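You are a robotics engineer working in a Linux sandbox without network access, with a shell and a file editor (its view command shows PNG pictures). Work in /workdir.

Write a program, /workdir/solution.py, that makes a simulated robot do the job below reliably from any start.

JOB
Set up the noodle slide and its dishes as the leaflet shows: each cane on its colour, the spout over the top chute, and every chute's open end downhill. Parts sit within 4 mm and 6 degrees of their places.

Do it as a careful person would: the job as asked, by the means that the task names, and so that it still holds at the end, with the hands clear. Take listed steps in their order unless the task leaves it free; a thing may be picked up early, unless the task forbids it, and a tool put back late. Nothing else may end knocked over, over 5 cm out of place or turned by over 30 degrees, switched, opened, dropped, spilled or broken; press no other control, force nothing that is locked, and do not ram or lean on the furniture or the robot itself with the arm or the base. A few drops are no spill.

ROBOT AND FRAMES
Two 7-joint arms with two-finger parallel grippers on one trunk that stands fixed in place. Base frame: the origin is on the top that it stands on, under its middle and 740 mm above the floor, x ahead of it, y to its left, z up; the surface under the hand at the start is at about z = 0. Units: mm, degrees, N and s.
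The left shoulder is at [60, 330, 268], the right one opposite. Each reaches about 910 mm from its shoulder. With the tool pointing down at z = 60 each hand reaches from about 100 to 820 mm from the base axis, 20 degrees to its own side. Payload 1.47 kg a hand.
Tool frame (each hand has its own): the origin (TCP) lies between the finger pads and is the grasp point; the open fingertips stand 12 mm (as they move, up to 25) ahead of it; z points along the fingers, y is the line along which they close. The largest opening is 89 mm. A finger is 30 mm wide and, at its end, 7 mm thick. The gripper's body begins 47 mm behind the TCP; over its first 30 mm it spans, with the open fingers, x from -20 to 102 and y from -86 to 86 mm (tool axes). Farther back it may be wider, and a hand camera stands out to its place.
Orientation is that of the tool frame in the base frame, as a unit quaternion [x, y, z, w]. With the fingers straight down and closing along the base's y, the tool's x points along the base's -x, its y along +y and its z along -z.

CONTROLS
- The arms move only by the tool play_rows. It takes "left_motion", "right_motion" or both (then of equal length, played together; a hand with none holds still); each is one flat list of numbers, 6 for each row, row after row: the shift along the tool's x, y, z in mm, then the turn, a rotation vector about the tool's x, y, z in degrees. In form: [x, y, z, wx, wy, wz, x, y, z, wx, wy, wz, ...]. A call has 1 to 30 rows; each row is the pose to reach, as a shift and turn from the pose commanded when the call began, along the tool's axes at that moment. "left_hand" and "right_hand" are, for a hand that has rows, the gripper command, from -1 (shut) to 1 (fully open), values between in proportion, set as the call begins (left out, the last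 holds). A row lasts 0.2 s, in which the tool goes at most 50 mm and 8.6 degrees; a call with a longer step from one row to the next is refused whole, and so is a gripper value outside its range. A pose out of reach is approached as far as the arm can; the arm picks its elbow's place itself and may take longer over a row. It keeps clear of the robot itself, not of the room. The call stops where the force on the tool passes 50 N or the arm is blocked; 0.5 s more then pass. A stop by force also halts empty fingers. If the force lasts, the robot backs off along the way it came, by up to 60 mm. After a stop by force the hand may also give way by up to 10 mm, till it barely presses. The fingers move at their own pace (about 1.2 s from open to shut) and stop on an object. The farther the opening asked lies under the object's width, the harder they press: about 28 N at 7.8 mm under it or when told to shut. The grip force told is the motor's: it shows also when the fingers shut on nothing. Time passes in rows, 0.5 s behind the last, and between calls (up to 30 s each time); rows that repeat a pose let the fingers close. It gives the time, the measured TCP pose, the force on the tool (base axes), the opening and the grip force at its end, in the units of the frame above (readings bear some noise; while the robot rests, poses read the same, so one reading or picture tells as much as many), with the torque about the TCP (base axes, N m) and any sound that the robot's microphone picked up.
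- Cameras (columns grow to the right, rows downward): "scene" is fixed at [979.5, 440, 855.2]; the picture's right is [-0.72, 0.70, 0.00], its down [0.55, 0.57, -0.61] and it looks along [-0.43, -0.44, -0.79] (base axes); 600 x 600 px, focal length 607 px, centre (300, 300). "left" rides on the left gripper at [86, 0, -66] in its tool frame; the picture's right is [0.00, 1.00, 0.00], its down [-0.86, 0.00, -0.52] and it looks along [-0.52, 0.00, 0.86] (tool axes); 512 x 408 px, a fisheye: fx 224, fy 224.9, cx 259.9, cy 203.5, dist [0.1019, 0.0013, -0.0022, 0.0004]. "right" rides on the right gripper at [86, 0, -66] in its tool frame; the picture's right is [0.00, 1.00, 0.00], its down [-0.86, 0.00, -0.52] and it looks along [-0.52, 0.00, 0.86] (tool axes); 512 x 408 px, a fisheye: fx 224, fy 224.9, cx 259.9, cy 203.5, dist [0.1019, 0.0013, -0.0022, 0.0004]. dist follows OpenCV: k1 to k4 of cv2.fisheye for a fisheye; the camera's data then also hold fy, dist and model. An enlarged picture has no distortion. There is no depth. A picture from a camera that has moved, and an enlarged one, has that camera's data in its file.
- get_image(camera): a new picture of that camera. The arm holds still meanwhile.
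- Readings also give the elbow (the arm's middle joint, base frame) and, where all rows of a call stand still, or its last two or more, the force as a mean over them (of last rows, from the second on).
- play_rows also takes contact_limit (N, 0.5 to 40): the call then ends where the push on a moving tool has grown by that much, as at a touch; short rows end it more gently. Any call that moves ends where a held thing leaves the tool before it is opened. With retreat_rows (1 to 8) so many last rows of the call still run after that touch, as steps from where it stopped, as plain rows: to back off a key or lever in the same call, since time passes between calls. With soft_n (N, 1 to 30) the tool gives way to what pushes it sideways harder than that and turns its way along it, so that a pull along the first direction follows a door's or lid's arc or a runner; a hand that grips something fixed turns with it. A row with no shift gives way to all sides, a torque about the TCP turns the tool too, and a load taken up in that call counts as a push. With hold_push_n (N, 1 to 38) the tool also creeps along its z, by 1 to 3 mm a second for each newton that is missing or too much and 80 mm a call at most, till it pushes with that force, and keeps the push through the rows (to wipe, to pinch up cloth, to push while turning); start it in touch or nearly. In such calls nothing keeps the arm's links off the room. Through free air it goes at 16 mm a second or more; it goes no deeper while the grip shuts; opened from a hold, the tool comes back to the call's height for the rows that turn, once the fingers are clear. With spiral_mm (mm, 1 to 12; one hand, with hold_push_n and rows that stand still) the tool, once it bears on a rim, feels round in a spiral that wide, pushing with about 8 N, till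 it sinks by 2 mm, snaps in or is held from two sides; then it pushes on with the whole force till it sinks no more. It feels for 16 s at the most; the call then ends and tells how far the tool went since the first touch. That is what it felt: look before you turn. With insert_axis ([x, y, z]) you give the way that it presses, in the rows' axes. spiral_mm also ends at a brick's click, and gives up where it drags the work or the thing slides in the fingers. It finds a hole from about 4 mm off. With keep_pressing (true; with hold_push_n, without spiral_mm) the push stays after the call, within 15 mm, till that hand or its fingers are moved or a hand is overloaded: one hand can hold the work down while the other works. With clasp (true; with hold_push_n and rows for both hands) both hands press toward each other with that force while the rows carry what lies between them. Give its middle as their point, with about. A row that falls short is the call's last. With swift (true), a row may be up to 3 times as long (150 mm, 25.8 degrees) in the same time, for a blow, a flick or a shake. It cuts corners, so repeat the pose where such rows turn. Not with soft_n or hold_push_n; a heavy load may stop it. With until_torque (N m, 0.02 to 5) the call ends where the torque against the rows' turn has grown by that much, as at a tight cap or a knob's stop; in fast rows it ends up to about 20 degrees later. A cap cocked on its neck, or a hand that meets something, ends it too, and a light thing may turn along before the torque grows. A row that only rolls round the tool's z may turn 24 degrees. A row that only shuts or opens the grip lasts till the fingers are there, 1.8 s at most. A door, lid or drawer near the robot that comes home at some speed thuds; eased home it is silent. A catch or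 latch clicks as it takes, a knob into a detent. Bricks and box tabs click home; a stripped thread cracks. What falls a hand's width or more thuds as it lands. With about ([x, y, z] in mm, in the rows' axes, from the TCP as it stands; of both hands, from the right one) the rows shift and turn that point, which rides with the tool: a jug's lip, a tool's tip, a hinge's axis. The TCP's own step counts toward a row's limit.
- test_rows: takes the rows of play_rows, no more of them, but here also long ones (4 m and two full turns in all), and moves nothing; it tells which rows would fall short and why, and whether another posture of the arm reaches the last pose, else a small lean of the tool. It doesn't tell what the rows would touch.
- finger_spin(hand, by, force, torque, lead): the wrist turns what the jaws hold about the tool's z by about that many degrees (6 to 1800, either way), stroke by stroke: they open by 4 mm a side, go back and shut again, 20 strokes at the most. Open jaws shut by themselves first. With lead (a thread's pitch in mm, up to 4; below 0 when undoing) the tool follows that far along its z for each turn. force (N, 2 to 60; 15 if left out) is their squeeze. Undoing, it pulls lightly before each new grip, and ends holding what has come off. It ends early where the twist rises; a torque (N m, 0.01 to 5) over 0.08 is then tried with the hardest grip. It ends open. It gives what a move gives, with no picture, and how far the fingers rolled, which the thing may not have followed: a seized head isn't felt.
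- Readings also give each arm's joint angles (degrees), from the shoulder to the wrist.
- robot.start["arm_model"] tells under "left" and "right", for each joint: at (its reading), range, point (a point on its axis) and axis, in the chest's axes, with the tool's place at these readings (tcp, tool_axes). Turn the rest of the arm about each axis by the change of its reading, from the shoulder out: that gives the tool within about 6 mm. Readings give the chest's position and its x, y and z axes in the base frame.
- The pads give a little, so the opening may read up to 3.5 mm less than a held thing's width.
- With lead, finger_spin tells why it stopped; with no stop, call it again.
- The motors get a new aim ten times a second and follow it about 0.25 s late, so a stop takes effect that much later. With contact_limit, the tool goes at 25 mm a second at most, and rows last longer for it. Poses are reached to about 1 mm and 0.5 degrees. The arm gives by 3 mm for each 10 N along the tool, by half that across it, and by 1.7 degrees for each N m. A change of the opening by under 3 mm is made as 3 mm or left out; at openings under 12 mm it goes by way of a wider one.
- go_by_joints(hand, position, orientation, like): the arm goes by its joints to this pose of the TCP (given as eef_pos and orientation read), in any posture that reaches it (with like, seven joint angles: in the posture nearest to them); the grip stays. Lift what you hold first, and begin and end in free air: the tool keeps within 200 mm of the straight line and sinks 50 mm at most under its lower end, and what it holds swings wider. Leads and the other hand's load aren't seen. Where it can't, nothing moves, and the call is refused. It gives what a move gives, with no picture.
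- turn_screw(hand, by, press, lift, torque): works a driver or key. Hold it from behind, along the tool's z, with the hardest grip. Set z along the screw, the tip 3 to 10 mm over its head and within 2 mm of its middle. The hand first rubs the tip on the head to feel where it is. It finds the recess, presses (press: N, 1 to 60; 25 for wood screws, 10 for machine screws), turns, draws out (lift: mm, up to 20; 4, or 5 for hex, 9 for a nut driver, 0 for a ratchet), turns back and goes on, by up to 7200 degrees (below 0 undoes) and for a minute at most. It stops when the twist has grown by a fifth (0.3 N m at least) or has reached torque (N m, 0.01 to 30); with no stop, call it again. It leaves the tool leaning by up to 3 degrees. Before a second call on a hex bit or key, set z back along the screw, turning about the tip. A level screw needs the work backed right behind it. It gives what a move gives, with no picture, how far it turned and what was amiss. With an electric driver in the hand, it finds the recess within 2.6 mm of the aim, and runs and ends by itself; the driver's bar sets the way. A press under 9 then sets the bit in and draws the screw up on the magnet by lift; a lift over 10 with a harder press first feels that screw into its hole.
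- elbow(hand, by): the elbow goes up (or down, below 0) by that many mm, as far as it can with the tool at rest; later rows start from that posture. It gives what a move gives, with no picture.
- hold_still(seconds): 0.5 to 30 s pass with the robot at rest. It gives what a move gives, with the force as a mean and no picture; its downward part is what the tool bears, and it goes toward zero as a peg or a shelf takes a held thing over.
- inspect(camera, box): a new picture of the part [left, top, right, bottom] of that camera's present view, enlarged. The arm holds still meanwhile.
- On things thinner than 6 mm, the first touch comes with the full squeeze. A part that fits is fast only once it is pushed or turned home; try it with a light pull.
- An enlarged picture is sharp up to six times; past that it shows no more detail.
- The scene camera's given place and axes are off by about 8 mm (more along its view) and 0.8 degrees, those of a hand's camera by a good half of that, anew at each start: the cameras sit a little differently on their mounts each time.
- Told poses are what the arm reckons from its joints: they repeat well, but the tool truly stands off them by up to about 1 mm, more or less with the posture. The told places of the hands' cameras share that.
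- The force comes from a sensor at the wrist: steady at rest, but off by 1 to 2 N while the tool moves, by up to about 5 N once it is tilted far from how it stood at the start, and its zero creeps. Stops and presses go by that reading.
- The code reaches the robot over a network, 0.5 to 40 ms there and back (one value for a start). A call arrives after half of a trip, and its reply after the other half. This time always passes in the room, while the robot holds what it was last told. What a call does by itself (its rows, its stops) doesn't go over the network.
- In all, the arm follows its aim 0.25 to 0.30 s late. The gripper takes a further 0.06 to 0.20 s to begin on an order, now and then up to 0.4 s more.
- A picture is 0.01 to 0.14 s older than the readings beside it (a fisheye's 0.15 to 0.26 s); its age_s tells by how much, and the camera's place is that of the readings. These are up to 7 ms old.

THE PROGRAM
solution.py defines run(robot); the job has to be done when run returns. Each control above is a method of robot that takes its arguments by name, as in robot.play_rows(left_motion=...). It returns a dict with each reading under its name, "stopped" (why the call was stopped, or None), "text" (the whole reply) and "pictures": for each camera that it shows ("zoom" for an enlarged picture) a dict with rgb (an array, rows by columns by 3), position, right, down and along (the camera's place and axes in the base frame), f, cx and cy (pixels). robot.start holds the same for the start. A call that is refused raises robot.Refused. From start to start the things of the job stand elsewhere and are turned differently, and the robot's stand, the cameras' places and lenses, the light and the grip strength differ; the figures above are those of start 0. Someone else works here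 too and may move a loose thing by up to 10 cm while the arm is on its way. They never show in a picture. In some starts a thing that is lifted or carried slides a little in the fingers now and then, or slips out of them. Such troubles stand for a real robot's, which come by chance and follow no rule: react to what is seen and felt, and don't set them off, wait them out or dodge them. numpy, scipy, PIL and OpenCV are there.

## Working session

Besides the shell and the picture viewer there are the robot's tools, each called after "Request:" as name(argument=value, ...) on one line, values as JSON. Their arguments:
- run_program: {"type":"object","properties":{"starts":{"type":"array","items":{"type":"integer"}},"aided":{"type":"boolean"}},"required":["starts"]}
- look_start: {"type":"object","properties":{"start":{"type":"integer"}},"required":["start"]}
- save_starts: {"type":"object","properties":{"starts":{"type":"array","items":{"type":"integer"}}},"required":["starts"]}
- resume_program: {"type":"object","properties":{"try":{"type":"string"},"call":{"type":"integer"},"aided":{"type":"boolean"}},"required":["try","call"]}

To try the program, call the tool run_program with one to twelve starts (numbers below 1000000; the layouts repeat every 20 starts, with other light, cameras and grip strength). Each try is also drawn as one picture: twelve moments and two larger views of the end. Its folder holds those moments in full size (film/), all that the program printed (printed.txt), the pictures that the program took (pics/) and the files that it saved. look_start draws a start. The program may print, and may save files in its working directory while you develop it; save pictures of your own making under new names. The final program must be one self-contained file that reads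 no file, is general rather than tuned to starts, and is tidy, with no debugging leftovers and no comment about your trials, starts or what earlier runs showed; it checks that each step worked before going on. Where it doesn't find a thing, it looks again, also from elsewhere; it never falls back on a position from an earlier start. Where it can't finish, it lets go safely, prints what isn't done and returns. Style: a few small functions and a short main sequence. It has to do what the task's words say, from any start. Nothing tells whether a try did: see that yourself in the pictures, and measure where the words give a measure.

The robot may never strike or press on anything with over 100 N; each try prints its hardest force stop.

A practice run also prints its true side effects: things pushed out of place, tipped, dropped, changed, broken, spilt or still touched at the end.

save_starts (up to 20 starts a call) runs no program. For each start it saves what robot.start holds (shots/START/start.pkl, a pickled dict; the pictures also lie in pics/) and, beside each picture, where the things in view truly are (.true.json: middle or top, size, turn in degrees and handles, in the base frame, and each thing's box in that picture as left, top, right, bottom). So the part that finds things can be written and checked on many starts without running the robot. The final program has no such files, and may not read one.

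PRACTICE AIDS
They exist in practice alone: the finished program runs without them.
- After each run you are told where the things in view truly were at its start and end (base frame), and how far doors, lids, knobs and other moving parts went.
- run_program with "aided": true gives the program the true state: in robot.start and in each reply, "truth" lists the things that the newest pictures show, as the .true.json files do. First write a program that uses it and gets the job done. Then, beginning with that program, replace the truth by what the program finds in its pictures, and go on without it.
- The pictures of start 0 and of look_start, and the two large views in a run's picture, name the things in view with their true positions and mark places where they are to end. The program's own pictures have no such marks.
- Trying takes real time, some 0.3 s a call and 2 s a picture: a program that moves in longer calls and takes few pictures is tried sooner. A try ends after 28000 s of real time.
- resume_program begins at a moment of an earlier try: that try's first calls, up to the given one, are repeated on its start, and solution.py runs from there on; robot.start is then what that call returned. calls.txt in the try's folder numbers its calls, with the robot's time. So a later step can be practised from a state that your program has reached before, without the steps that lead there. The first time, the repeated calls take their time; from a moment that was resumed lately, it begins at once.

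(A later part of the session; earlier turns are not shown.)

```bash
cd /workdir && ls . dev src tmp runs && cat py && cat src/a_shapes.py src/b_parts.py
```

```text
.:
dev
pics
py
runs
shots
solution.py
src
start0
tmp

dev:
e1.py
e2.py
e3.py
e4.py
meas.py
off.py
show.py
xlib.py

runs:
002_start1
003_start0
004_start1
005_start1
006_start1
007_start1
007_start10
007_start13
007_start9

src:
a_shapes.py
b_parts.py
c_vision.py

tmp:
b.png
ba.py
ba2.py
cal.py
cal1.pkl
cal_1.pkl
cal_10.pkl
cal_13.pkl
cal_9.pkl
m.py
m0.png
m12.png
m18.png
m6.png
mont.py
t.py
#!/bin/bash
rm -f /workdir/tmp/a.png
PYTHONPATH=$PYTHONPATH:/workdir/dev OMP_NUM_THREADS=1 OPENBLAS_NUM_THREADS=1 exec python3 "$@"
"""Sets up the noodle slide and its dishes, in the order of the leaflet.

Every thing has a small solid model. The models are matched to the pictures to
find the things and to calibrate the cameras, and they keep the hands clear.
Poses are 4 x 4 matrices in the base frame; units are mm, degrees and N.
"""
import itertools
from functools import cached_property, lru_cache

import cv2
import numpy as np
from numpy.linalg import inv, norm
from scipy.spatial.transform import Rotation


# ---------------------------------------------------------------- geometry

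def unit(v):
    return np.asarray(v, float) / (norm(v, axis=-1, keepdims=True) + 1e-12)


def pose(shift=(0, 0, 0), turn=(0, 0, 0)):
    """The pose with this position and rotation vector."""
    matrix = np.eye(4)
    matrix[:3, :3] = cv2.Rodrigues(np.radians(np.asarray(turn, float)))[0]
    matrix[:3, 3] = shift
    return matrix


def spin(angle):
    return pose(turn=(0, 0, angle))


def pitch(angle):
    return pose(turn=(0, angle, 0))


def along_z(distance):
    return pose((0, 0, distance))


def as_row(matrix):
    """Position and rotation vector of a pose."""
    return np.r_[matrix[:3, 3], Rotation.from_matrix(matrix[:3, :3]).as_rotvec(degrees=True)]


def apply(matrix, points):
    return np.asarray(points) @ matrix[:3, :3].T + matrix[:3, 3]


def angle_between(a, b):
    return np.degrees(np.arccos(np.clip(unit(a) @ unit(b), -1, 1)))


def spaced(low, high, step):
    """The middles of equal pieces, at most step long, of an interval."""
    count = max(1, int(np.ceil((high - low) / step)))
    return low + (np.arange(count) + 0.5) * (high - low) / count


def grid(*axes):
    return np.stack(np.meshgrid(*axes, indexing="ij"), -1).reshape(-1, len(axes))


def radials(radius, step):
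    """Level unit vectors to points about step apart round a circle."""
    angles = spaced(0, 2 * np.pi, min(step / radius, 0.8))
    return np.c_[np.cos(angles), np.sin(angles), 0 * angles]


# ---------------------------------------------------------------- solid models

UP = np.array([0.0, 0.0, 1.0])


class Solid:
    """A box, or what a box holds of a tube about its z axis.

    colours: of the outside, and of the ends and the bore.
    lines: the outlines that show in a picture: (t)op, (b)ottom, (s)ides.
    """

    def __init__(self, colours, low, high, lines="", outer=0, bore=0, at=np.eye(4)):
        self.skin, self.cut = colours.split()[0], colours.split()[-1]
        self.low, self.high = np.array(low, float), np.array(high, float)
        self.lines, self.outer, self.bore = lines, outer, bore
        self.at, self.into = at, inv(at)

    def _place(self, points, extra):
        """Rows of each point that lies in the box, in the shape's frame, and its extra."""
        keep = ((points > self.low - 1e-6) & (points < self.high + 1e-6)).all(1)
        extra = np.broadcast_to(extra, (len(points), np.shape(extra)[-1]))
        return np.c_[apply(self.at, points), extra][keep]

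    def edges(self, step):
        """Rows of point and direction along the ends' outlines."""
        turned = self.at[:3, :3].T
        for end, z in (("b", self.low[2]), ("t", self.high[2])):
            if end not in self.lines:
                continue
            for radius in filter(None, (self.outer, self.bore)):
                out = radials(radius, step)
                yield self._place(radius * out + z * UP, np.cross(UP, out) @ turned)
            for x, y, _ in () if self.outer else (self.low, self.high):
                yield self._place(grid(spaced(self.low[0], self.high[0], step), y, z), turned[0])
                yield self._place(grid(x, spaced(self.low[1], self.high[1], step), z), turned[1])

    def flanks(self, eye, step):
        """Rows of point and direction along a tube's sides, as seen from eye."""
        x, y, _ = apply(self.into, eye)
        if "s" in self.lines and np.hypot(x, y) > self.outer:
            heights = spaced(self.low[2], self.high[2], step)
            for side in (-1, 1):
                a = np.arctan2(y, x) + side * np.arccos(self.outer / np.hypot(x, y))
                line = grid(self.outer * np.cos(a), self.outer * np.sin(a), heights)
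                yield self._place(line, self.at[:3, 2])

    def surface(self, step):
        """Rows of point and colour number all over the solid."""
        skin, cut = [list(COLOURS).index(self.skin)], [list(COLOURS).index(self.cut)]
        spans = [np.linspace(a, b, int((b - a) / step) + 2) for a, b in zip(self.low, self.high)]
        if not self.outer:
            points = grid(*spans)
            yield self._place(points[((points == self.low) | (points == self.high)).any(1)], cut)
            return
        rings = [(self.outer, z, skin) for z in spans[2]]
        rings += [(self.bore, z, cut) for z in spans[2] if self.bore]
        rings += [(r, z, cut) for r in spaced(self.bore, self.outer, step) for z in spans[2][[0, -1]]]
        for radius, z, colour in rings:
            yield self._place(radius * radials(radius, step) + z * UP, colour)

    def distance(self, points):
        """How far points lie outside the solid; below 0 inside it."""
        local = apply(self.into, points).T
        beyond = np.maximum(self.low[:, None] - local, local - self.high[:, None])
        if self.outer:
            radius = np.hypot(local[0], local[1])
            wall = np.maximum(radius - self.outer, self.bore - radius if self.bore else -np.inf)
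            beyond = np.array([np.maximum(wall, beyond[:2].max(0)), beyond[2]])
        return norm(np.maximum(beyond, 0), axis=0) + np.minimum(beyond.max(0), 0)

    def hides(self, points, eye, graze=0.3):
        """Which of the sight lines from points to eye pass through the solid."""
        start = apply(self.into, points).T
        way = apply(self.into, eye)[:, None] - start + 1e-9
        a, b = (self.low[:, None] + graze - start) / way, (self.high[:, None] - graze - start) / way
        enter, leave = np.minimum(a, b).max(0).clip(0), np.maximum(a, b).min(0).clip(None, 1)
        if not self.outer:
            return enter < leave
        speed = way[0] ** 2 + way[1] ** 2
        middle = -(start[0] * way[0] + start[1] * way[1]) / speed
        miss = start[0] ** 2 + start[1] ** 2 - middle ** 2 * speed
        outer, inner = (np.sqrt(np.maximum(r ** 2 - miss, 0) / speed)
                        for r in (self.outer - graze, self.bore + graze))
        enter, leave = np.maximum(enter, middle - outer), np.minimum(leave, middle + outer)
        return (enter < leave) & ((enter < middle - inner) | (leave > middle + inner))


def tube(colours, radius, bottom, top, lines="", bore=0, at=np.eye(4)):
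    return Solid(colours, (-radius, -radius, bottom), (radius, radius, top), lines, radius, bore, at)


def shuffled(rows):
    """The rows in an order in which any first few are a fair sample."""
    return np.random.default_rng(0).permutation(np.vstack(list(rows)))


class Shape:
    """Solids that make up a thing; step is the spacing of the points taken on them."""

    def __init__(self, solids, step=2.5):
        self.solids, self.step = solids, step
        corners = np.vstack([apply(s.at, grid(*zip(s.low, s.high))) for s in solids])
        self.middle = (corners.min(0) + corners.max(0)) / 2
        self.radius = norm(corners - self.middle, axis=1).max()
        self.height = corners[:, 2].max()

    @cached_property
    def surface(self):
        return shuffled(rows for s in self.solids for rows in s.surface(1.5 * self.step))

    @cached_property
    def edges(self):
        return [rows for s in self.solids for rows in s.edges(self.step)]

    def outline(self, eye):
        return shuffled(self.edges + [rows for s in self.solids for rows in s.flanks(eye, self.step)])

    def distance(self, points):
        return np.min([s.distance(points) for s in self.solids], 0)


class Thing:
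    def __init__(self, kind, at, shape=None):
        self.kind, self.pose, self.shape = kind, at, shape or SHAPES[kind]

    @property
    def middle(self):
        return apply(self.pose, self.shape.middle)

    @property
    def points(self):
        return apply(self.pose, self.shape.surface[:, :3])

    def hides(self, points, eye):
        hidden = np.zeros(len(points), bool)
        towards = self.middle - eye
        near = towards @ towards - (unit(points - eye) @ towards) ** 2 < self.shape.radius ** 2
        if near.any():
            into = inv(self.pose)
            points, eye = apply(into, points[near]), apply(into, eye)
            hidden[near] = np.any([s.hides(points, eye) for s in self.shape.solids], 0)
        return hidden


# ---------------------------------------------------------------- the kit

# Middle and spread of log(red / green) and log(blue / green), against the table's wood.
COLOURS = {
    "green": (-0.55, -0.45, 0.22, 0.45),
    "blue": (-0.6, 0.65, 0.3, 0.3),
    "red": (0.9, 0.0, 0.4, 0.3),
    "yellow": (0.05, -0.9, 0.2, 0.4),
    "white": (-0.13, 0.17, 0.1, 0.12),
    "cream": (-0.14, -0.13, 0.1, 0.18),
    "wicker": (0.0, -0.35, 0.12, 0.2),
    "brown": (0.3, 0.1, 0.2, 0.15),
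    "any": (0, 0, 9, 9),
}
CANE_LENGTH = {"yellow": 50, "blue": 95, "red": 140, "white": 185}
BOARD_TOP, PIN_LENGTH = 16, 12
# Places on the base. Each pair of pegs is listed in the way the water runs.
PEGS = {"white": [(-107, 80)], "red": [(-29, 80), (51, 80)],
        "blue": [(103, 55), (103, -25)], "yellow": [(79, -77), (-1, -77)]}
RINGS = {"basin": [(-76, -61)], "cup": [(-27, 20), (43, 0)], "pot": [(-97, 27)]}
RING_BORE = {"basin": 36.5, "cup": 23.5, "pot": 19.5}


def base_shape():
    solids = [Solid("brown", (-135, -115, 0), (135, 115, BOARD_TOP))]
    for colour, places in PEGS.items():
        for x, y in places:
            at = pose((x, y, BOARD_TOP))
            solids += [tube(colour, 16.9, -1, 0.1, "t", at=at), tube("cream", 6, 0, 17, "s", at=at),
                       tube("cream", 4.2, 17, 20, at=at)]
    for kind, bore in RING_BORE.items():
        solids += [tube("cream", bore + 4.1, 0, 6, "t", bore, pose((x, y, BOARD_TOP))) for x, y in RINGS[kind]]
    return Shape(solids, 3.5)


def cane_shape(colour):
    length = CANE_LENGTH[colour]
    low, high = length / 2 - 7, length / 2 + 7
    return Shape([tube("green cream", 11.9, 0, 1, "b", 6.3), tube("green", 12, 1, low, "s", 6.3),
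                  tube(colour, 12, low, high, "tbs"), tube("green", 12, high, length - 1, "s", 6.3),
                  tube("green cream", 11.9, length - 1, length, "t", 6.3)], 2)


def pin(at=np.eye(4)):
    return [tube("cream", 4.2, 0, 2.5, "b", at=at), tube("cream", 6, 2.5, PIN_LENGTH, "ts", at=at)]


def chute_shape():
    """A half pipe that falls towards its open end, at +x, on two legs with pins."""
    slope = pose((0, 0, 47.7), (0, 4, 0))
    lengthwise = slope @ pitch(90)
    solids = [Solid("green cream", (0, -20, -90), (20, 20, 90), "ts", 20, 16, lengthwise),
              Solid("green cream", (0, -20, -90), (20, 20, -86), "b", 20, 0, lengthwise),
              Solid("cream", (-90, -20, 0), (90, -16, 4), "t", at=slope),
              Solid("cream", (-90, 16, 0), (90, 20, 4), "t", at=slope),
              Solid("cream", (-90, -20, 0), (-86, 20, 4), "t", at=slope)]
    for x, top in ((-40, 32), (40, 26.5)):
        solids += [tube("cream", 10, PIN_LENGTH, top, "bs", at=pose((x, 0, 0))), *pin(pose((x, 0, 0)))]
    return Shape(solids)


SHAPES = {
    "base": base_shape(),
    "leaflet": Shape([Solid("any", (-300, -210, -2), (0, 210, 0), "t", at=pitch(60)),
                      Solid("any", (-187, -210, 0), (0, 210, 1), "t")], 5),
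    "basin": Shape([tube("blue", 36, 0, 3), tube("blue", 36, 3, 9, "", 33), tube("blue", 44, 9, 14, "", 36),
                    tube("blue", 47.8, 14, 34, "ts", 45)]),
    "basket": Shape([tube("wicker", 28, 0, 3), tube("wicker", 28, 3, 10, "", 25),
                     tube("wicker", 36, 10, 17, "", 28), tube("wicker", 39.8, 17, 44, "ts", 37)]),
    "cup": Shape([tube("white", 23, 0, 3, "bs"), tube("white", 23, 3, 46, "ts", 20)], 2),
    "pot": Shape([tube("red", 19, 0, 3, "bs"), tube("red", 19, 3, 32, "ts", 16)], 2),
    "lid": Shape([tube("cream", 15, 0, 7, "bs"), tube("cream", 20, 7, 12, "tbs"),
                  tube("cream", 7, 12, 27, "tbs")], 1.5),
    "chute": chute_shape(),
    "spout": Shape([*pin(), tube("green", 21, 12, 16, "bs"), tube("green", 21, 16, 58, "ts", 18),
                    tube("cream", 4.2, 20, 52, "ts", at=pose((0, 0, 33), (0, 96, 0)))], 2),
    **{colour + " cane": cane_shape(colour) for colour in CANE_LENGTH},
}
CAMERA_SHAPE = Shape([Solid("any", (0, -8, -132), (80, 8, -88)), Solid("any", (73, -16, -106), (112, 16, -60))], 5)


def finger_reach(opening):
    """How far the fingertips stand ahead of the tool's origin."""
    return 25 - 13 * ((opening - 10) / 78.5) ** 2


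@lru_cache(None)
def hand_shape(opening):
    """The gripper and wrist in the tool's frame."""
    pad, tip = opening / 2, finger_reach(opening)
    solids = [Solid("any", (-22, -53, -80), (24, 53, -46)), Solid("any", (-37, -55, -170), (37, 55, -80)),
              Solid("any", (-55, -16, -130), (0, 16, -80)), tube("any", 46, -295, -170)]
    for at in (spin(0), spin(180)):
        solids += [Solid("any", (-15.5, pad, tip - 46), (15.5, pad + 7, tip), at=at),
                   Solid("any", (-10, pad + 7, tip - 46), (10, pad + 15, tip - 9), at=at),
                   Solid("any", (-14, pad - 2, -80), (14, pad + 30, tip - 43), at=at),
                   Solid("any", (-14, pad, -90), (14, 53 + 0.85 * pad, tip - 55), at=at)]
    return Shape(solids, 5)
```

```bash
cd /workdir && cat src/c_vision.py && cat dev/off.py dev/show.py tmp/cal.py
```

```text
# ---------------------------------------------------------------- pictures

DIRECTIONS = 12


class Offset:
    """A small correction to a camera's told pose."""

    def __init__(self):
        self.pose = np.eye(4)


class View:
    """An enlarged picture, with the robot's own parts as they stood when it was taken."""

    def __init__(self, picture, mount, wood, robot_parts):
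        self.told = pose(picture["position"])
        self.told[:3, :3] = np.c_[picture["right"], picture["down"], picture["along"]]
        self.mount, self.offset, self.robot_parts = mount, Offset(), robot_parts
        self.focal = picture["f"]
        self.lens = np.array([[self.focal, 0, picture["cx"] - 0.5], [0, self.focal, picture["cy"] - 0.5], [0, 0, 1]])
        self.image = cv2.GaussianBlur(picture["rgb"].astype(np.float32), (0, 0), 0.8)
        self.size = np.array(self.image.shape[1::-1])
        self.wood = wood
        self._edge_maps = {}

    @property
    def pose(self):
        return self.told @ self.mount.pose @ self.offset.pose

    @property
    def eye(self):
        return self.pose[:3, 3]

    def scale(self, points):
        """Pixels to the mm at these points."""
        return self.focal / apply(inv(self.pose), points)[..., 2].clip(20)

    def project(self, points):
        seen = apply(inv(self.pose), points) @ self.lens.T
        return seen[..., :2] / seen[..., 2:].clip(1)

    def across(self, points, directions):
        """Unit normals, in the picture, of lines through points."""
        return unit((self.project(points + 0.1 * directions) - self.project(points))[:, ::-1] * (-1, 1))

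    def frames(self, points):
        pixels = self.project(points)
        return ((pixels > 3) & (pixels < self.size - 4)).all(-1)

    def hidden(self, points, things):
        return np.any([thing.hides(points, self.eye) for thing in things], 0)

    def sample(self, pixels):
        return cv2.remap(self.image, pixels.astype(np.float32), None, cv2.INTER_CUBIC,
                         borderMode=cv2.BORDER_REPLICATE)

    @cached_property
    def colour_maps(self):
        """For each colour and pixel, from 0 to 255, how well they agree."""
        tint = tints(self.image) - self.wood
        misfits = [(((tint - c[:2]) / c[2:]) ** 2).sum(-1) for c in np.float32(list(COLOURS.values()))]
        return np.uint8(255 / (1 + (np.array(misfits) / 2.5) ** 2))

    def edge_maps(self, slack):
        """For each direction and pixel, from 0 to 255, how clear an edge lies within slack pixels."""
        if not self._edge_maps:
            level = np.log(self.image + 20)
            dx, dy = (cv2.Sobel(level, -1, *order, scale=1 / 8) for order in ((1, 0), (0, 1)))
            angles = np.arange(DIRECTIONS, dtype=np.float32) * np.pi / DIRECTIONS
            slopes = np.array([norm(dx * np.cos(a) + dy * np.sin(a), axis=-1) for a in angles])
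            clear = (slopes - 1.5 * np.roll(slopes, DIRECTIONS // 2, 0)).clip(0) ** 2
            self._edge_maps[0] = np.uint8(255 * clear / (clear + 0.035 ** 2))
        if slack not in self._edge_maps:
            disc = cv2.getStructuringElement(cv2.MORPH_ELLIPSE, (2 * slack + 1,) * 2)
            self._edge_maps[slack] = np.array([cv2.dilate(m, disc) for m in self._edge_maps[0]])
        return self._edge_maps[slack]


def tints(image):
    level = np.log(np.float32(image) + 6)
    return level[..., [0, 2]] - level[..., 1:2]


def seen_rows(thing, view, rows, others):
    """Those of a thing's model rows that the view shows, and their share of the ones facing it."""
    rows = rows[~thing.hides(apply(thing.pose, rows[:, :3]), view.eye)]
    if others is None:
        return rows, 1.0
    points = apply(thing.pose, rows[:, :3])
    shown = view.frames(points)
    shown[shown] = ~view.hidden(points[shown], [t for t in others if t is not thing] + view.robot_parts)
    return rows[shown], shown.sum() / max(len(shown), 1)


class Pattern:
    """The edges and colours that a thing would show in one view, to be tried at nearby poses."""

    def __init__(self, thing, view, others, count):
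        outline = thing.shape.outline(apply(inv(thing.pose), view.eye))
        self.view, self.scale = view, view.scale(thing.middle)
        self.lines, self.share = seen_rows(thing, view, outline[:count], others)
        self.patches, _ = seen_rows(thing, view, thing.shape.surface[:count], others)
        normals = view.across(apply(thing.pose, self.lines[:, :3]), self.lines[:, 3:] @ thing.pose[:3, :3].T)
        self.directions = np.rint(np.arctan2(normals[:, 1], normals[:, 0]) * DIRECTIONS / np.pi) % DIRECTIONS

    def _look_up(self, maps, layers, points, poses):
        if not len(points):
            return np.full(len(poses), UNSEEN)
        cameras = np.float32(self.view.lens @ inv(self.view.pose)[:3] @ poses).reshape(-1, 4)
        seen = (cameras @ np.float32(np.c_[points, np.ones(len(points))].T)).reshape(len(poses), 3, -1)
        x, y = np.int32(seen[:, :2] / seen[:, 2:].clip(1) + 0.5).transpose(1, 0, 2)
        width, height = self.view.size
        values = maps.take((np.int32(layers) * height + y) * width + x, mode="clip")
        inside = (x > 0) & (x < width) & (y > 0) & (y < height)
        return np.where(inside, values, np.uint8(255 * UNSEEN)).mean(1) / 255

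    def scores(self, poses, slack):
        """How well the view bears out each pose, from 0 to 1, with edges up to slack mm off."""
        edge_maps = self.view.edge_maps(min(int(slack * self.scale + 0.5), 20))
        edges = self._look_up(edge_maps, self.directions, self.lines[:, :3], poses)
        colours = self._look_up(self.view.colour_maps, self.patches[:, 3], self.patches[:, :3], poses)
        return edges * (0.25 + 0.75 * colours)


UNSEEN = 0.45


def scores(patterns, poses, slack):
    total = sum(p.share * p.scores(poses, slack) for p in patterns)
    return (total + np.zeros(len(poses))) / max(sum(p.share for p in patterns), 0.3)


def match(thing, views, others):
    """How well the views bear out a thing's pose, and how many whole views of it they amount to."""
    patterns = [Pattern(thing, view, others, 400) for view in views]
    return scores(patterns, thing.pose[None], 0.8)[0], sum(p.share for p in patterns)


def edge_errors(thing, view, others, reach):
    """Outline points, how far (mm) the picture's nearest edge lies from each, and in which direction."""
    rows, _ = seen_rows(thing, view, thing.shape.outline(apply(inv(thing.pose), view.eye))[:700], others)
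    if len(rows) < 8:
        return None
    points = apply(thing.pose, rows[:, :3])
    pixels, normals = view.project(points), view.across(points, rows[:, 3:] @ thing.pose[:3, :3].T)
    rates = np.stack([((view.project(points + 0.1 * axis) - pixels) * normals).sum(1) for axis in np.eye(3)], 1) * 10
    scale = norm(rates, axis=1)
    span = np.ceil(reach * np.median(scale)) + 2
    steps = np.arange(-span, span + 0.1, 0.5)
    probes = pixels[:, None] + steps[:, None] * normals[:, None]
    profile = sum(view.sample(probes + k * normals[:, None, ::-1] * (-1, 1)) for k in (-1.2, 0, 1.2)) / 3
    slope = norm(profile[:, 2:] - profile[:, :-2], axis=2) / (profile.mean((1, 2))[:, None] + 20)
    before, here, after, steps = slope[:, :-2], slope[:, 1:-1], slope[:, 2:], steps[2:-2]
    merit = ((here > before) & (here >= after) & (here > 0.02)) * here / (here + 0.06)
    best = np.arange(len(points)), (merit * np.exp(-1.5 * (steps / span) ** 2)).argmax(1)
    bend = np.maximum(2 * here[best] - before[best] - after[best], 1e-6)
    found = steps[best[1]] + (0.25 * (after[best] - before[best]) / bend).clip(-0.5, 0.5)
    return points, rates / scale[:, None], found / scale, merit[best] / (0.15 ** 2 + (0.3 / scale) ** 2)


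def fit(things, views, free, others, reaches=(2, 1.5, 1, 0.8)):
    """Moves things and camera offsets till the outlines lie on the pictures' edges.

    free gives, for each that may move, how far it may be off along and about its own axes.
    """
    slots = {item: slice(6 * i, 6 * i + 6) for i, item in enumerate(free)}
    stiffness = np.concatenate(list(free.values())).clip(1e-3) ** -2.0
    moved = np.zeros(len(stiffness))
    for reach in reaches:
        normal, pull = np.diag(stiffness), -stiffness * moved
        for thing, view in itertools.product(things, views):
            measured = edge_errors(thing, view, others, reach)
            if measured is None:
                continue
            points, ways, errors, weights = measured
            weights = weights * min(1, 40 / len(points)) / (1 + (2.5 * errors / reach) ** 2)
            slopes = np.zeros((len(points), len(moved)))
            for item, frame, sign in ((thing, thing.pose, 1), (view.mount, view.pose, -1), (view.offset, view.pose, -1)):
                if item in slots:
                    levers = np.radians(np.cross(points - frame[:3, 3], ways))
                    slopes[:, slots[item]] = sign * np.c_[ways @ frame[:3, :3], levers @ frame[:3, :3]]
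            normal += slopes.T @ (weights[:, None] * slopes)
            pull += slopes.T @ (weights * errors)
        step = np.linalg.solve(normal, pull)
        moved += step
        for item, slot in slots.items():
            item.pose = item.pose @ pose(step[slot][:3], step[slot][3:])


def home_in(thing, views, others, spread, slacks=(3, 2, 1)):
    """Moves a thing to the best of many poses tried within spread (along and about its own axes)."""
    random, centre = np.random.default_rng(0), pose(thing.shape.middle)
    spread = np.array(spread, float)
    for slack in slacks:
        patterns = [Pattern(thing, view, others, 200) for view in views]
        for _ in range(2):
            trials = random.normal(size=(250, 6)) * spread * random.random((250, 1))
            moves = np.tile(np.eye(4), (250, 1, 1))
            moves[:, :3, :3] = Rotation.from_rotvec(trials[:, 3:], degrees=True).as_matrix()
            moves[:, :3, 3] = trials[:, :3]
            poses = thing.pose @ centre @ moves @ inv(centre)
            merit = scores(patterns, poses, slack) + scores(patterns, poses, slack / 3)
            thing.pose = poses[merit.argmax()]
            spread *= 0.75
    return merit.max() / 2


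def resting(kind, attitude, place):
    """A thing in this attitude with its middle over place, and its lowest point at place's height."""
    thing = Thing(kind, attitude)
    thing.pose = pose(place - np.r_[thing.middle[:2], thing.points[:, 2].min()]) @ attitude
    return thing


def guesses(kind, attitudes, views, centre, half_width):
    """The likeliest poses of a thing that rests within a square on the table, with their scores."""
    shifts = grid(*[spaced(-half_width, half_width, 5)] * 2, 0)
    centre = np.r_[centre[:2], 3]
    views = [view for view in views if view.frames(centre + shifts[::7] + 30 * UP).any()]
    for attitude in attitudes if views else ():
        thing = resting(kind, attitude, centre)
        poses = np.tile(thing.pose, (len(shifts), 1, 1))
        poses[:, :3, 3] += shifts
        merit = scores([Pattern(thing, view, None, 90) for view in views], poses, 3.5)
        for _ in range(3):
            best = merit.argmax()
            yield merit[best], Thing(kind, poses[best].copy())
            merit[norm(shifts - shifts[best], axis=1) < 18] = 0


def distinct(ranked, count):
    """The best few of (score, thing) pairs, without those that nearly repeat a better one."""
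    kept = []
    for _, thing in sorted(ranked, key=lambda pair: -pair[0]):
        if all(norm(thing.middle - k.middle) > 14 or norm(thing.pose[:3, :3] - k.pose[:3, :3]) > 0.6 for k in kept):
            kept.append(thing)
            if len(kept) == count:
                break
    return kept

import pickle,json,time,glob,sys
for f in ['a_shapes','b_parts','c_vision']: exec(compile(open(f'/workdir/src/{f}.py').read(),f'/workdir/src/{f}.py','exec'))
from show import mont
np.set_printoptions(precision=2,suppress=True,linewidth=170)
def toolpose(st,h): return pose(st[h+'_eef_pos'],Rotation.from_quat(st[h+'_orientation']).as_rotvec(degrees=True))
def truth(s):
    seen={}
    for c in ['scene','left','right']:
        for t in json.load(open(f'/workdir/shots/{s%20}/pics/000_{c}.true.json'))['things']: seen[(t['name'],tuple(t['centre']))]=t
    out=[]
    for t in seen.values():
        k=t['name'].replace(' banded','');k=k if 'cane' in k else k.split()[-1]
        out.append(Thing(k,pose((*t['centre'][:2],t['foot_top_z'][0]),(0,0,t['yaw']))))
    return out
def loadviews(run):
    L=pickle.load(open(f'/workdir/runs/{run}/log.pkl','rb'));M={k:Offset() for k in('left','right','scene')};Vs=[]
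    for l in L:
        v=View(l['pic'],M[l['cam']],np.float32([.28,-.33]),[Thing('hand',toolpose(l['st'],h),hand_shape(round(l['st'][h+'_gripper_width']))) for h in('left','right')]+[Thing('camera',toolpose(l['st'],h),CAMERA_SHAPE) for h in('left','right') if h!=l['cam']])
        v.cam,v.tag,v.rgb=l['cam'],l['tag'],l['pic']['rgb'];Vs.append(v)
    return Vs,M
def draw(v,things,k=2,crop=None,size=None):
    im=cv2.resize(np.uint8(v.image),None,fx=k,fy=k,interpolation=cv2.INTER_CUBIC)
    for t in things:
        rows,_=seen_rows(t,v,t.shape.outline(apply(inv(t.pose),v.eye)),things)
        for u in (v.project(apply(t.pose,rows[:,:3]))+.5)*k-.5: cv2.circle(im,(int(u[0]*16),int(u[1]*16)),10,(255,0,255),-1,cv2.LINE_AA,4)
    if crop is not None:
        u=v.project(crop)*k;h=int(size*v.scale(crop)*k);im=cv2.getRectSubPix(im,(2*h,2*h),tuple(map(float,u)))
    return im
import sys,pickle,numpy as np
from PIL import Image,ImageDraw
def mont(ims,cols,size,out='/workdir/tmp/a.png',labels=None):
    M=Image.new('RGB',(size*cols,size*((len(ims)+cols-1)//cols)))
    for k,i in enumerate(ims):
        i=Image.fromarray(i);s=size/max(i.size);i=i.resize((int(i.width*s),int(i.height*s)),Image.LANCZOS)
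        if labels: ImageDraw.Draw(i).text((2,2),str(labels[k]),fill=(0,255,255))
        M.paste(i,(size*(k%cols),size*(k//cols)))
    M.save(out)
if __name__=='__main__':
    L=pickle.load(open(sys.argv[1]+'/log.pkl','rb'))
    sel=[i for i,l in enumerate(L) if l['tag'] in sys.argv[4:] or str(i) in sys.argv[4:]]
    mont([L[i]['pic']['rgb'] for i in sel],int(sys.argv[2]),int(sys.argv[3]),labels=sel)
from off import *
def calib(s):
    Vs,M=loadviews(f'007_start{s}');B=[v for v in Vs if v.tag=='base'];t0=time.time()
    G=[g for c in grid([480,640],[-130,30]) for g in guesses('base',[spin(a) for a in range(0,360,4)],B[:1],c,80)]
    C=distinct(G,4);sc=[home_in(c,B[:1],[],(4,4,12,.5,.5,2)) for c in C];base=C[np.argmax(sc)]
    print(s,np.array(sc),as_row(base.pose),time.time()-t0)
    seen=[]
    for v in B:
        c=distinct(guesses('base',[spin(as_row(base.pose)[5])],[v],base.middle,60),1)[0]
        home_in(c,[v],[],(4,4,12,.7,.7,1));fit([c],[v],{c:(9,9,20,1,1,1)},[]);seen.append(c)
    print(np.array([match(c,[v],[])[0] for c,v in zip(seen,B)]))
    from scipy.optimize import least_squares
    P=grid([-100,0,100],[-80,0,80],18);obs=[v.project(apply(c.pose,P)) for c,v in zip(seen,B)]
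    b0=pose((*base.middle[:2],0),(0,0,as_row(base.pose)[5]))
    def f(x):
        base.pose=b0@pose((x[0],x[1],0),(0,0,x[2]))
        for m,r in zip(M.values(),x[3:].reshape(3,6)):m.pose=pose(r[:3],r[3:])
        return np.r_[np.concatenate([(v.project(apply(base.pose,P))-o).ravel() for v,o in zip(B,obs)]),x[3:]/np.tile([6,6,15,.7,.7,.7],3)]
    r=least_squares(f,np.zeros(21));print('rms',r.fun.std(),r.x[3:])
    fit([base],B,{base:(5,5,0,0,0,2),**{m:(5,5,10,.7,.7,.7) for m in M.values()},**{v.offset:(.5,.5,.5,.1,.1,.1) for v in B[1:]}},[],(2,2,1.5,1,1))
    print(as_row(base.pose),as_row(truth(s)[0].pose),np.concatenate([as_row(m.pose) for m in M.values()]),time.time()-t0)
    print(np.array([match(base,[v],[])[0] for v in B]))
    pickle.dump(({k:m.pose for k,m in M.items()},base.pose),open(f'tmp/cal_{s}.pkl','wb'))
for s in[1,9,10,13]:calib(s)
```

```bash
cd /workdir && cat dev/e4.py && cat shots/0/pics/*scene*.true.json | head -c 3500
```

```text
import numpy as np,pickle,time
from scipy.spatial.transform import Rotation
LOG=open('log.txt','w')
def log(*a): LOG.write(' '.join(map(str,a))+'\n');LOG.flush()
inv=np.linalg.inv
def unit(v): return np.asarray(v,float)/np.linalg.norm(v,axis=-1,keepdims=True)
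def pose(p=(0,0,0),w=(0,0,0)):
    M=np.eye(4);M[:3,:3]=Rotation.from_rotvec(w,degrees=True).as_matrix();M[:3,3]=p;return M
def apply(M,P): return np.asarray(P)@M[:3,:3].T+M[:3,3]
class Arm:
    def __init__(s,robot,name):
        s.robot,s.name,s.state=robot,name,robot.start;s.side=1 if name=='left' else -1;s.shoulder=np.array([60,330.*s.side,268])
    @property
    def pose(s): return pose(s.state[s.name+'_eef_pos'],Rotation.from_quat(s.state[s.name+'_orientation']).as_rotvec(degrees=True))
    def roll(s,M):
        x,y,z=apply(inv(M),s.shoulder);return np.degrees(np.arctan2(s.side*y,x))%360
    def stretch(s,M):
        x,y,z=apply(inv(M),s.shoulder);return np.hypot(np.hypot(x,y)-76,z+247)
    def tool(s,p,z,roll):
        z=unit(z);y=unit(np.cross(z,s.shoulder-p));M=pose(p);M[:3,:3]=np.c_[np.cross(y,z),y,z];return M@pose(w=(0,0,-s.side*roll))
    def go(s,B):
        A=s.pose;a,b=s.roll(A),s.roll(B)
        n=int(np.hypot(np.linalg.norm(B[:3,3]-A[:3,3])/40,(abs(a-b)+np.linalg.norm(B[:3,3]-A[:3,3])/6+60*np.linalg.norm(A[:3,2]-B[:3,2]))/8))+1
        path=[s.tool(A[:3,3]*(1-t)+B[:3,3]*t,A[:3,2]*(1-t)+B[:3,2]*t,a*(1-t)+b*t) for t in np.arange(1,n+1)/n]+[B]*2
        for i in range(0,len(path),30):
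            rows=[inv(s.pose)@M for M in path[i:i+30]]
            s.state=s.robot.play_rows(**{s.name+'_motion':[float(v) for M in rows for v in [*M[:3,3],*Rotation.from_matrix(M[:3,:3]).as_rotvec(degrees=True)]]})
        log(s.state['t'],s.name,B[:3,3].round(),B[:3,2].round(2),round(b),round(s.stretch(B)),(s.pose-B)[:3,3].round(1),s.state[s.name+'_joint angles'],s.state['stopped'])
    def view(s,T,lean,roll,height=400):
        T=np.array(T,float);back=unit((s.shoulder-T)*[1,1,0])
        for k in np.arange(0,1,.05):
            E=T+(np.array([*lean,1])+k*back)*(height-T[2]);d=unit(T-E);M=pose(E);z=d
            for _ in range(6):
                M=s.tool(M[:3,3],z,roll);z=unit(z+d-M[:3,:3]@[-.42,0,.907]);M[:3,3]=E-M[:3,:3]@[86,0,-66]
            if s.stretch(M)<615:break
        return M
SH=[]
def shot(robot,arms,cam,P,rad,tag):
    c=robot.start['pictures'][cam];C=pose(c['position']);C[:3,:3]=np.c_[c['right'],c['down'],c['along']]
    if cam!='scene': C=arms[cam].pose@pose([86,0,-66]);C[:3,:3]=C[:3,:3]@np.array([[0,1,0],[-.8563,0,-.5164],[-.5164,0,.8563]]).T
    v=apply(inv(C),np.array(P)+rad*unit(np.random.default_rng(0).normal(size=(200,3))))
    if cam=='scene':u=v[:,:2]/v[:,2:]
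    else:t=np.arccos(unit(v)[:,2:]);u=unit(v[:,:2])*t*(1+.1*t*t)
    u=u*c['f']+[c['cx'],c['cy']];H,W=c['rgb'].shape[:2]
    box=[int(x) for x in np.clip([*u.min(0),*u.max(0)],0,[W,H,W,H])]
    r=robot.inspect(camera=cam,box=box);log('shot',tag,box,r['text'])
    st=max((a.state for a in arms.values()),key=lambda s:s['t'])
    SH.append(dict(cam=cam,pic=dict(r['pictures']['zoom']),tag=tag,box=box,st={k:v for k,v in st.items() if k not in('pictures','text')}))
def run(robot):
    t0=time.time();arms={n:Arm(robot,n) for n in('left','right')}
    B=[t for t in robot.start['truth'] if 'slide base' in t['name']][0]['centre']
    for a in arms.values():
        M=a.pose;M[2,3]=360;a.go(M);a.park=a.tool(np.array([330,a.side*520,360.]),[0,0,-1],40);a.go(a.park)
    shot(robot,arms,'scene',[560,-40,0],260,'base')
    for a in arms.values(): shot(robot,arms,'scene',[490,-50+a.side*300,30],290,'side')
    for a in arms.values():
        for T,lean,roll,rad,tag in [([400,-50+a.side*310,0],(0,.2*a.side),40,230,'side'),(B,(-.35,0),40,175,'base'),(B,(0,.4*a.side),140,175,'base'),(B,(0,0),240,175,'base'),([570,-50+a.side*300,0],(0,0),200,230,'side'),([430,-50+a.side*300,0],(.35,0),150,240,'side')]:
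            a.go(a.view(T,lean,roll,420));shot(robot,arms,a.name,T,rad,tag)
        if a.side<0 and abs(B[0]-598)<1:
            for lean,roll in[((.2,-.3),150),((.5,0),150),((0,-.6),90),((0,0),60)]:
                a.go(a.view([262,-308,20],lean,roll,400));shot(robot,arms,a.name,[262,-300,20],60,'spout')
        a.go(a.park)
    pickle.dump(SH,open('log.pkl','wb'));log(t0,time.time())
{"time_s": 0.0, "things": [{"name": "noodle slide base", "centre": [533.0, -40.0, 18.0], "size": [270.0, 230.0, 36.0], "yaw": -7.0, "tilt": 0, "foot_top_z": [0.0, 36.0], "box": [191, 227, 394, 389]}, {"name": "basin", "centre": [640.0, -245.0, 23.0], "size": [96.0, 96.0, 34.0], "yaw": 107.0, "tilt": 0, "foot_top_z": [6.0, 40.0], "box": [142, 237, 197, 284]}, {"name": "draining basket", "centre": [602.0, -401.0, 28.0], "size": [80.0, 80.0, 44.0], "yaw": -180.0, "tilt": 0, "foot_top_z": [6.0, 50.0], "box": [113, 184, 159, 225]}, {"name": "dipping cup", "centre": [545.0, -235.0, 29.0], "size": [46.0, 46.0, 46.0], "yaw": 90.0, "tilt": 0, "foot_top_z": [6.0, 52.0], "box": [201, 219, 228, 254]}, {"name": "dipping cup", "centre": [501.0, -321.0, 29.0], "size": [46.0, 46.0, 46.0], "yaw": -79.0, "tilt": 0, "foot_top_z": [6.0, 52.0], "box": [191, 185, 218, 218]}, {"name": "ginger pot", "centre": [495.0, -389.0, 22.0], "size": [38.0, 38.0, 32.0], "yaw": -31.0, "tilt": 0, "foot_top_z": [6.0, 38.0], "box": [175, 173, 196, 198]}, {"name": "pot lid", "centre": [421.0, -398.0, 20.0], "size": [40.0, 40.0, 27.0], "yaw": -10.0, "tilt": 0, "foot_top_z": [6.0, 33.0], "box": [203, 161, 222, 178]}, {"name": "yellow banded cane", "centre": [379.0, 249.0, 25.0], "size": [24.0, 24.0, 50.0], "yaw": -75.0, "tilt": 0, "foot_top_z": [0.0, 50.0], "box": [473, 330, 495, 360]}, {"name": "yellow banded cane", "centre": [483.0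, 188.0, 31.0], "size": [24.0, 24.0, 50.0], "yaw": -50.0, "tilt": 0, "foot_top_z": [6.0, 56.0], "box": [405, 342, 425, 371]}, {"name": "bamboo chute", "centre": [675.0, 275.0, 36.0], "size": [180.0, 40.0, 58.0], "yaw": 90.0, "tilt": 0, "foot_top_z": [7.0, 65.0], "box": [319, 415, 437, 533]}, {"name": "blue banded cane", "centre": [435.0, 129.0, 48.0], "size": [24.0, 24.0, 95.0], "yaw": -161.0, "tilt": 0, "foot_top_z": [0.0, 95.0], "box": [395, 289, 419, 335]}, {"name": "blue banded cane", "centre": [475.0, 295.0, 54.0], "size": [24.0, 24.0, 95.0], "yaw": 90.0, "tilt": 0, "foot_top_z": [6.0, 101.0], "box": [461, 367, 493, 413]}, {"name": "bamboo chute", "centre": [607.0, 275.0, 36.0], "size": [180.0, 40.0, 58.0], "yaw": 90.0, "tilt": 0, "foot_top_z": [7.0, 65.0], "box": [352, 386, 469, 497]}, {"name": "red banded cane", "centre": [430.0, 335.0, 76.0], "size": [24.0, 24.0, 140.0], "yaw": 90.0, "tilt": 0, "foot_top_z": [6.0, 146.0], "box": [499, 349, 545, 412]}, {"name": "red banded cane", "centre": [475.0, 375.0, 76.0], "size": [24.0, 24.0, 140.0], "yaw": 90.0, "tilt": 0, "foot_top_z": [6.0, 146.0], "box": [504, 387, 553, 448]}, {"name": "bamboo chute", "centre": [539.0, 275.0, 36.0], "size": [180.0, 40.0, 58.0], "yaw": 90.0, "tilt": 0, "foot_top_z": [7.0, 65.0], "box": [383, 359, 498, 463]}]}
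```

View /workdir/start0/pics/000_scene.png

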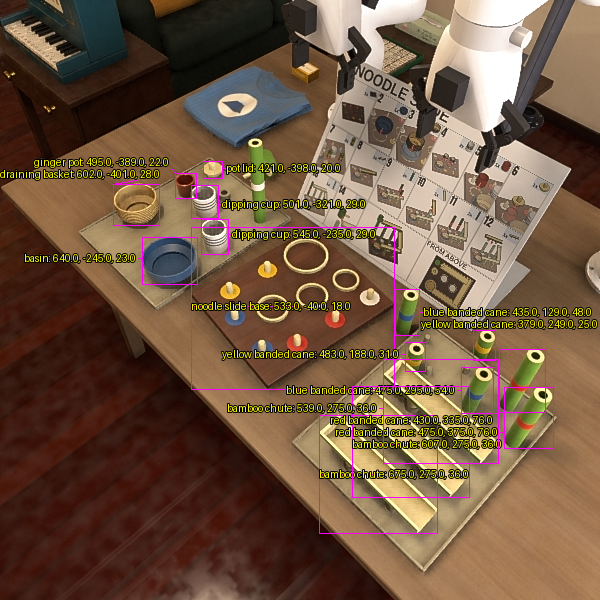

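```bash
cd /workdir && ./py dev/show.py runs/007_start9 4 400 side
```

```text
(no output)
```

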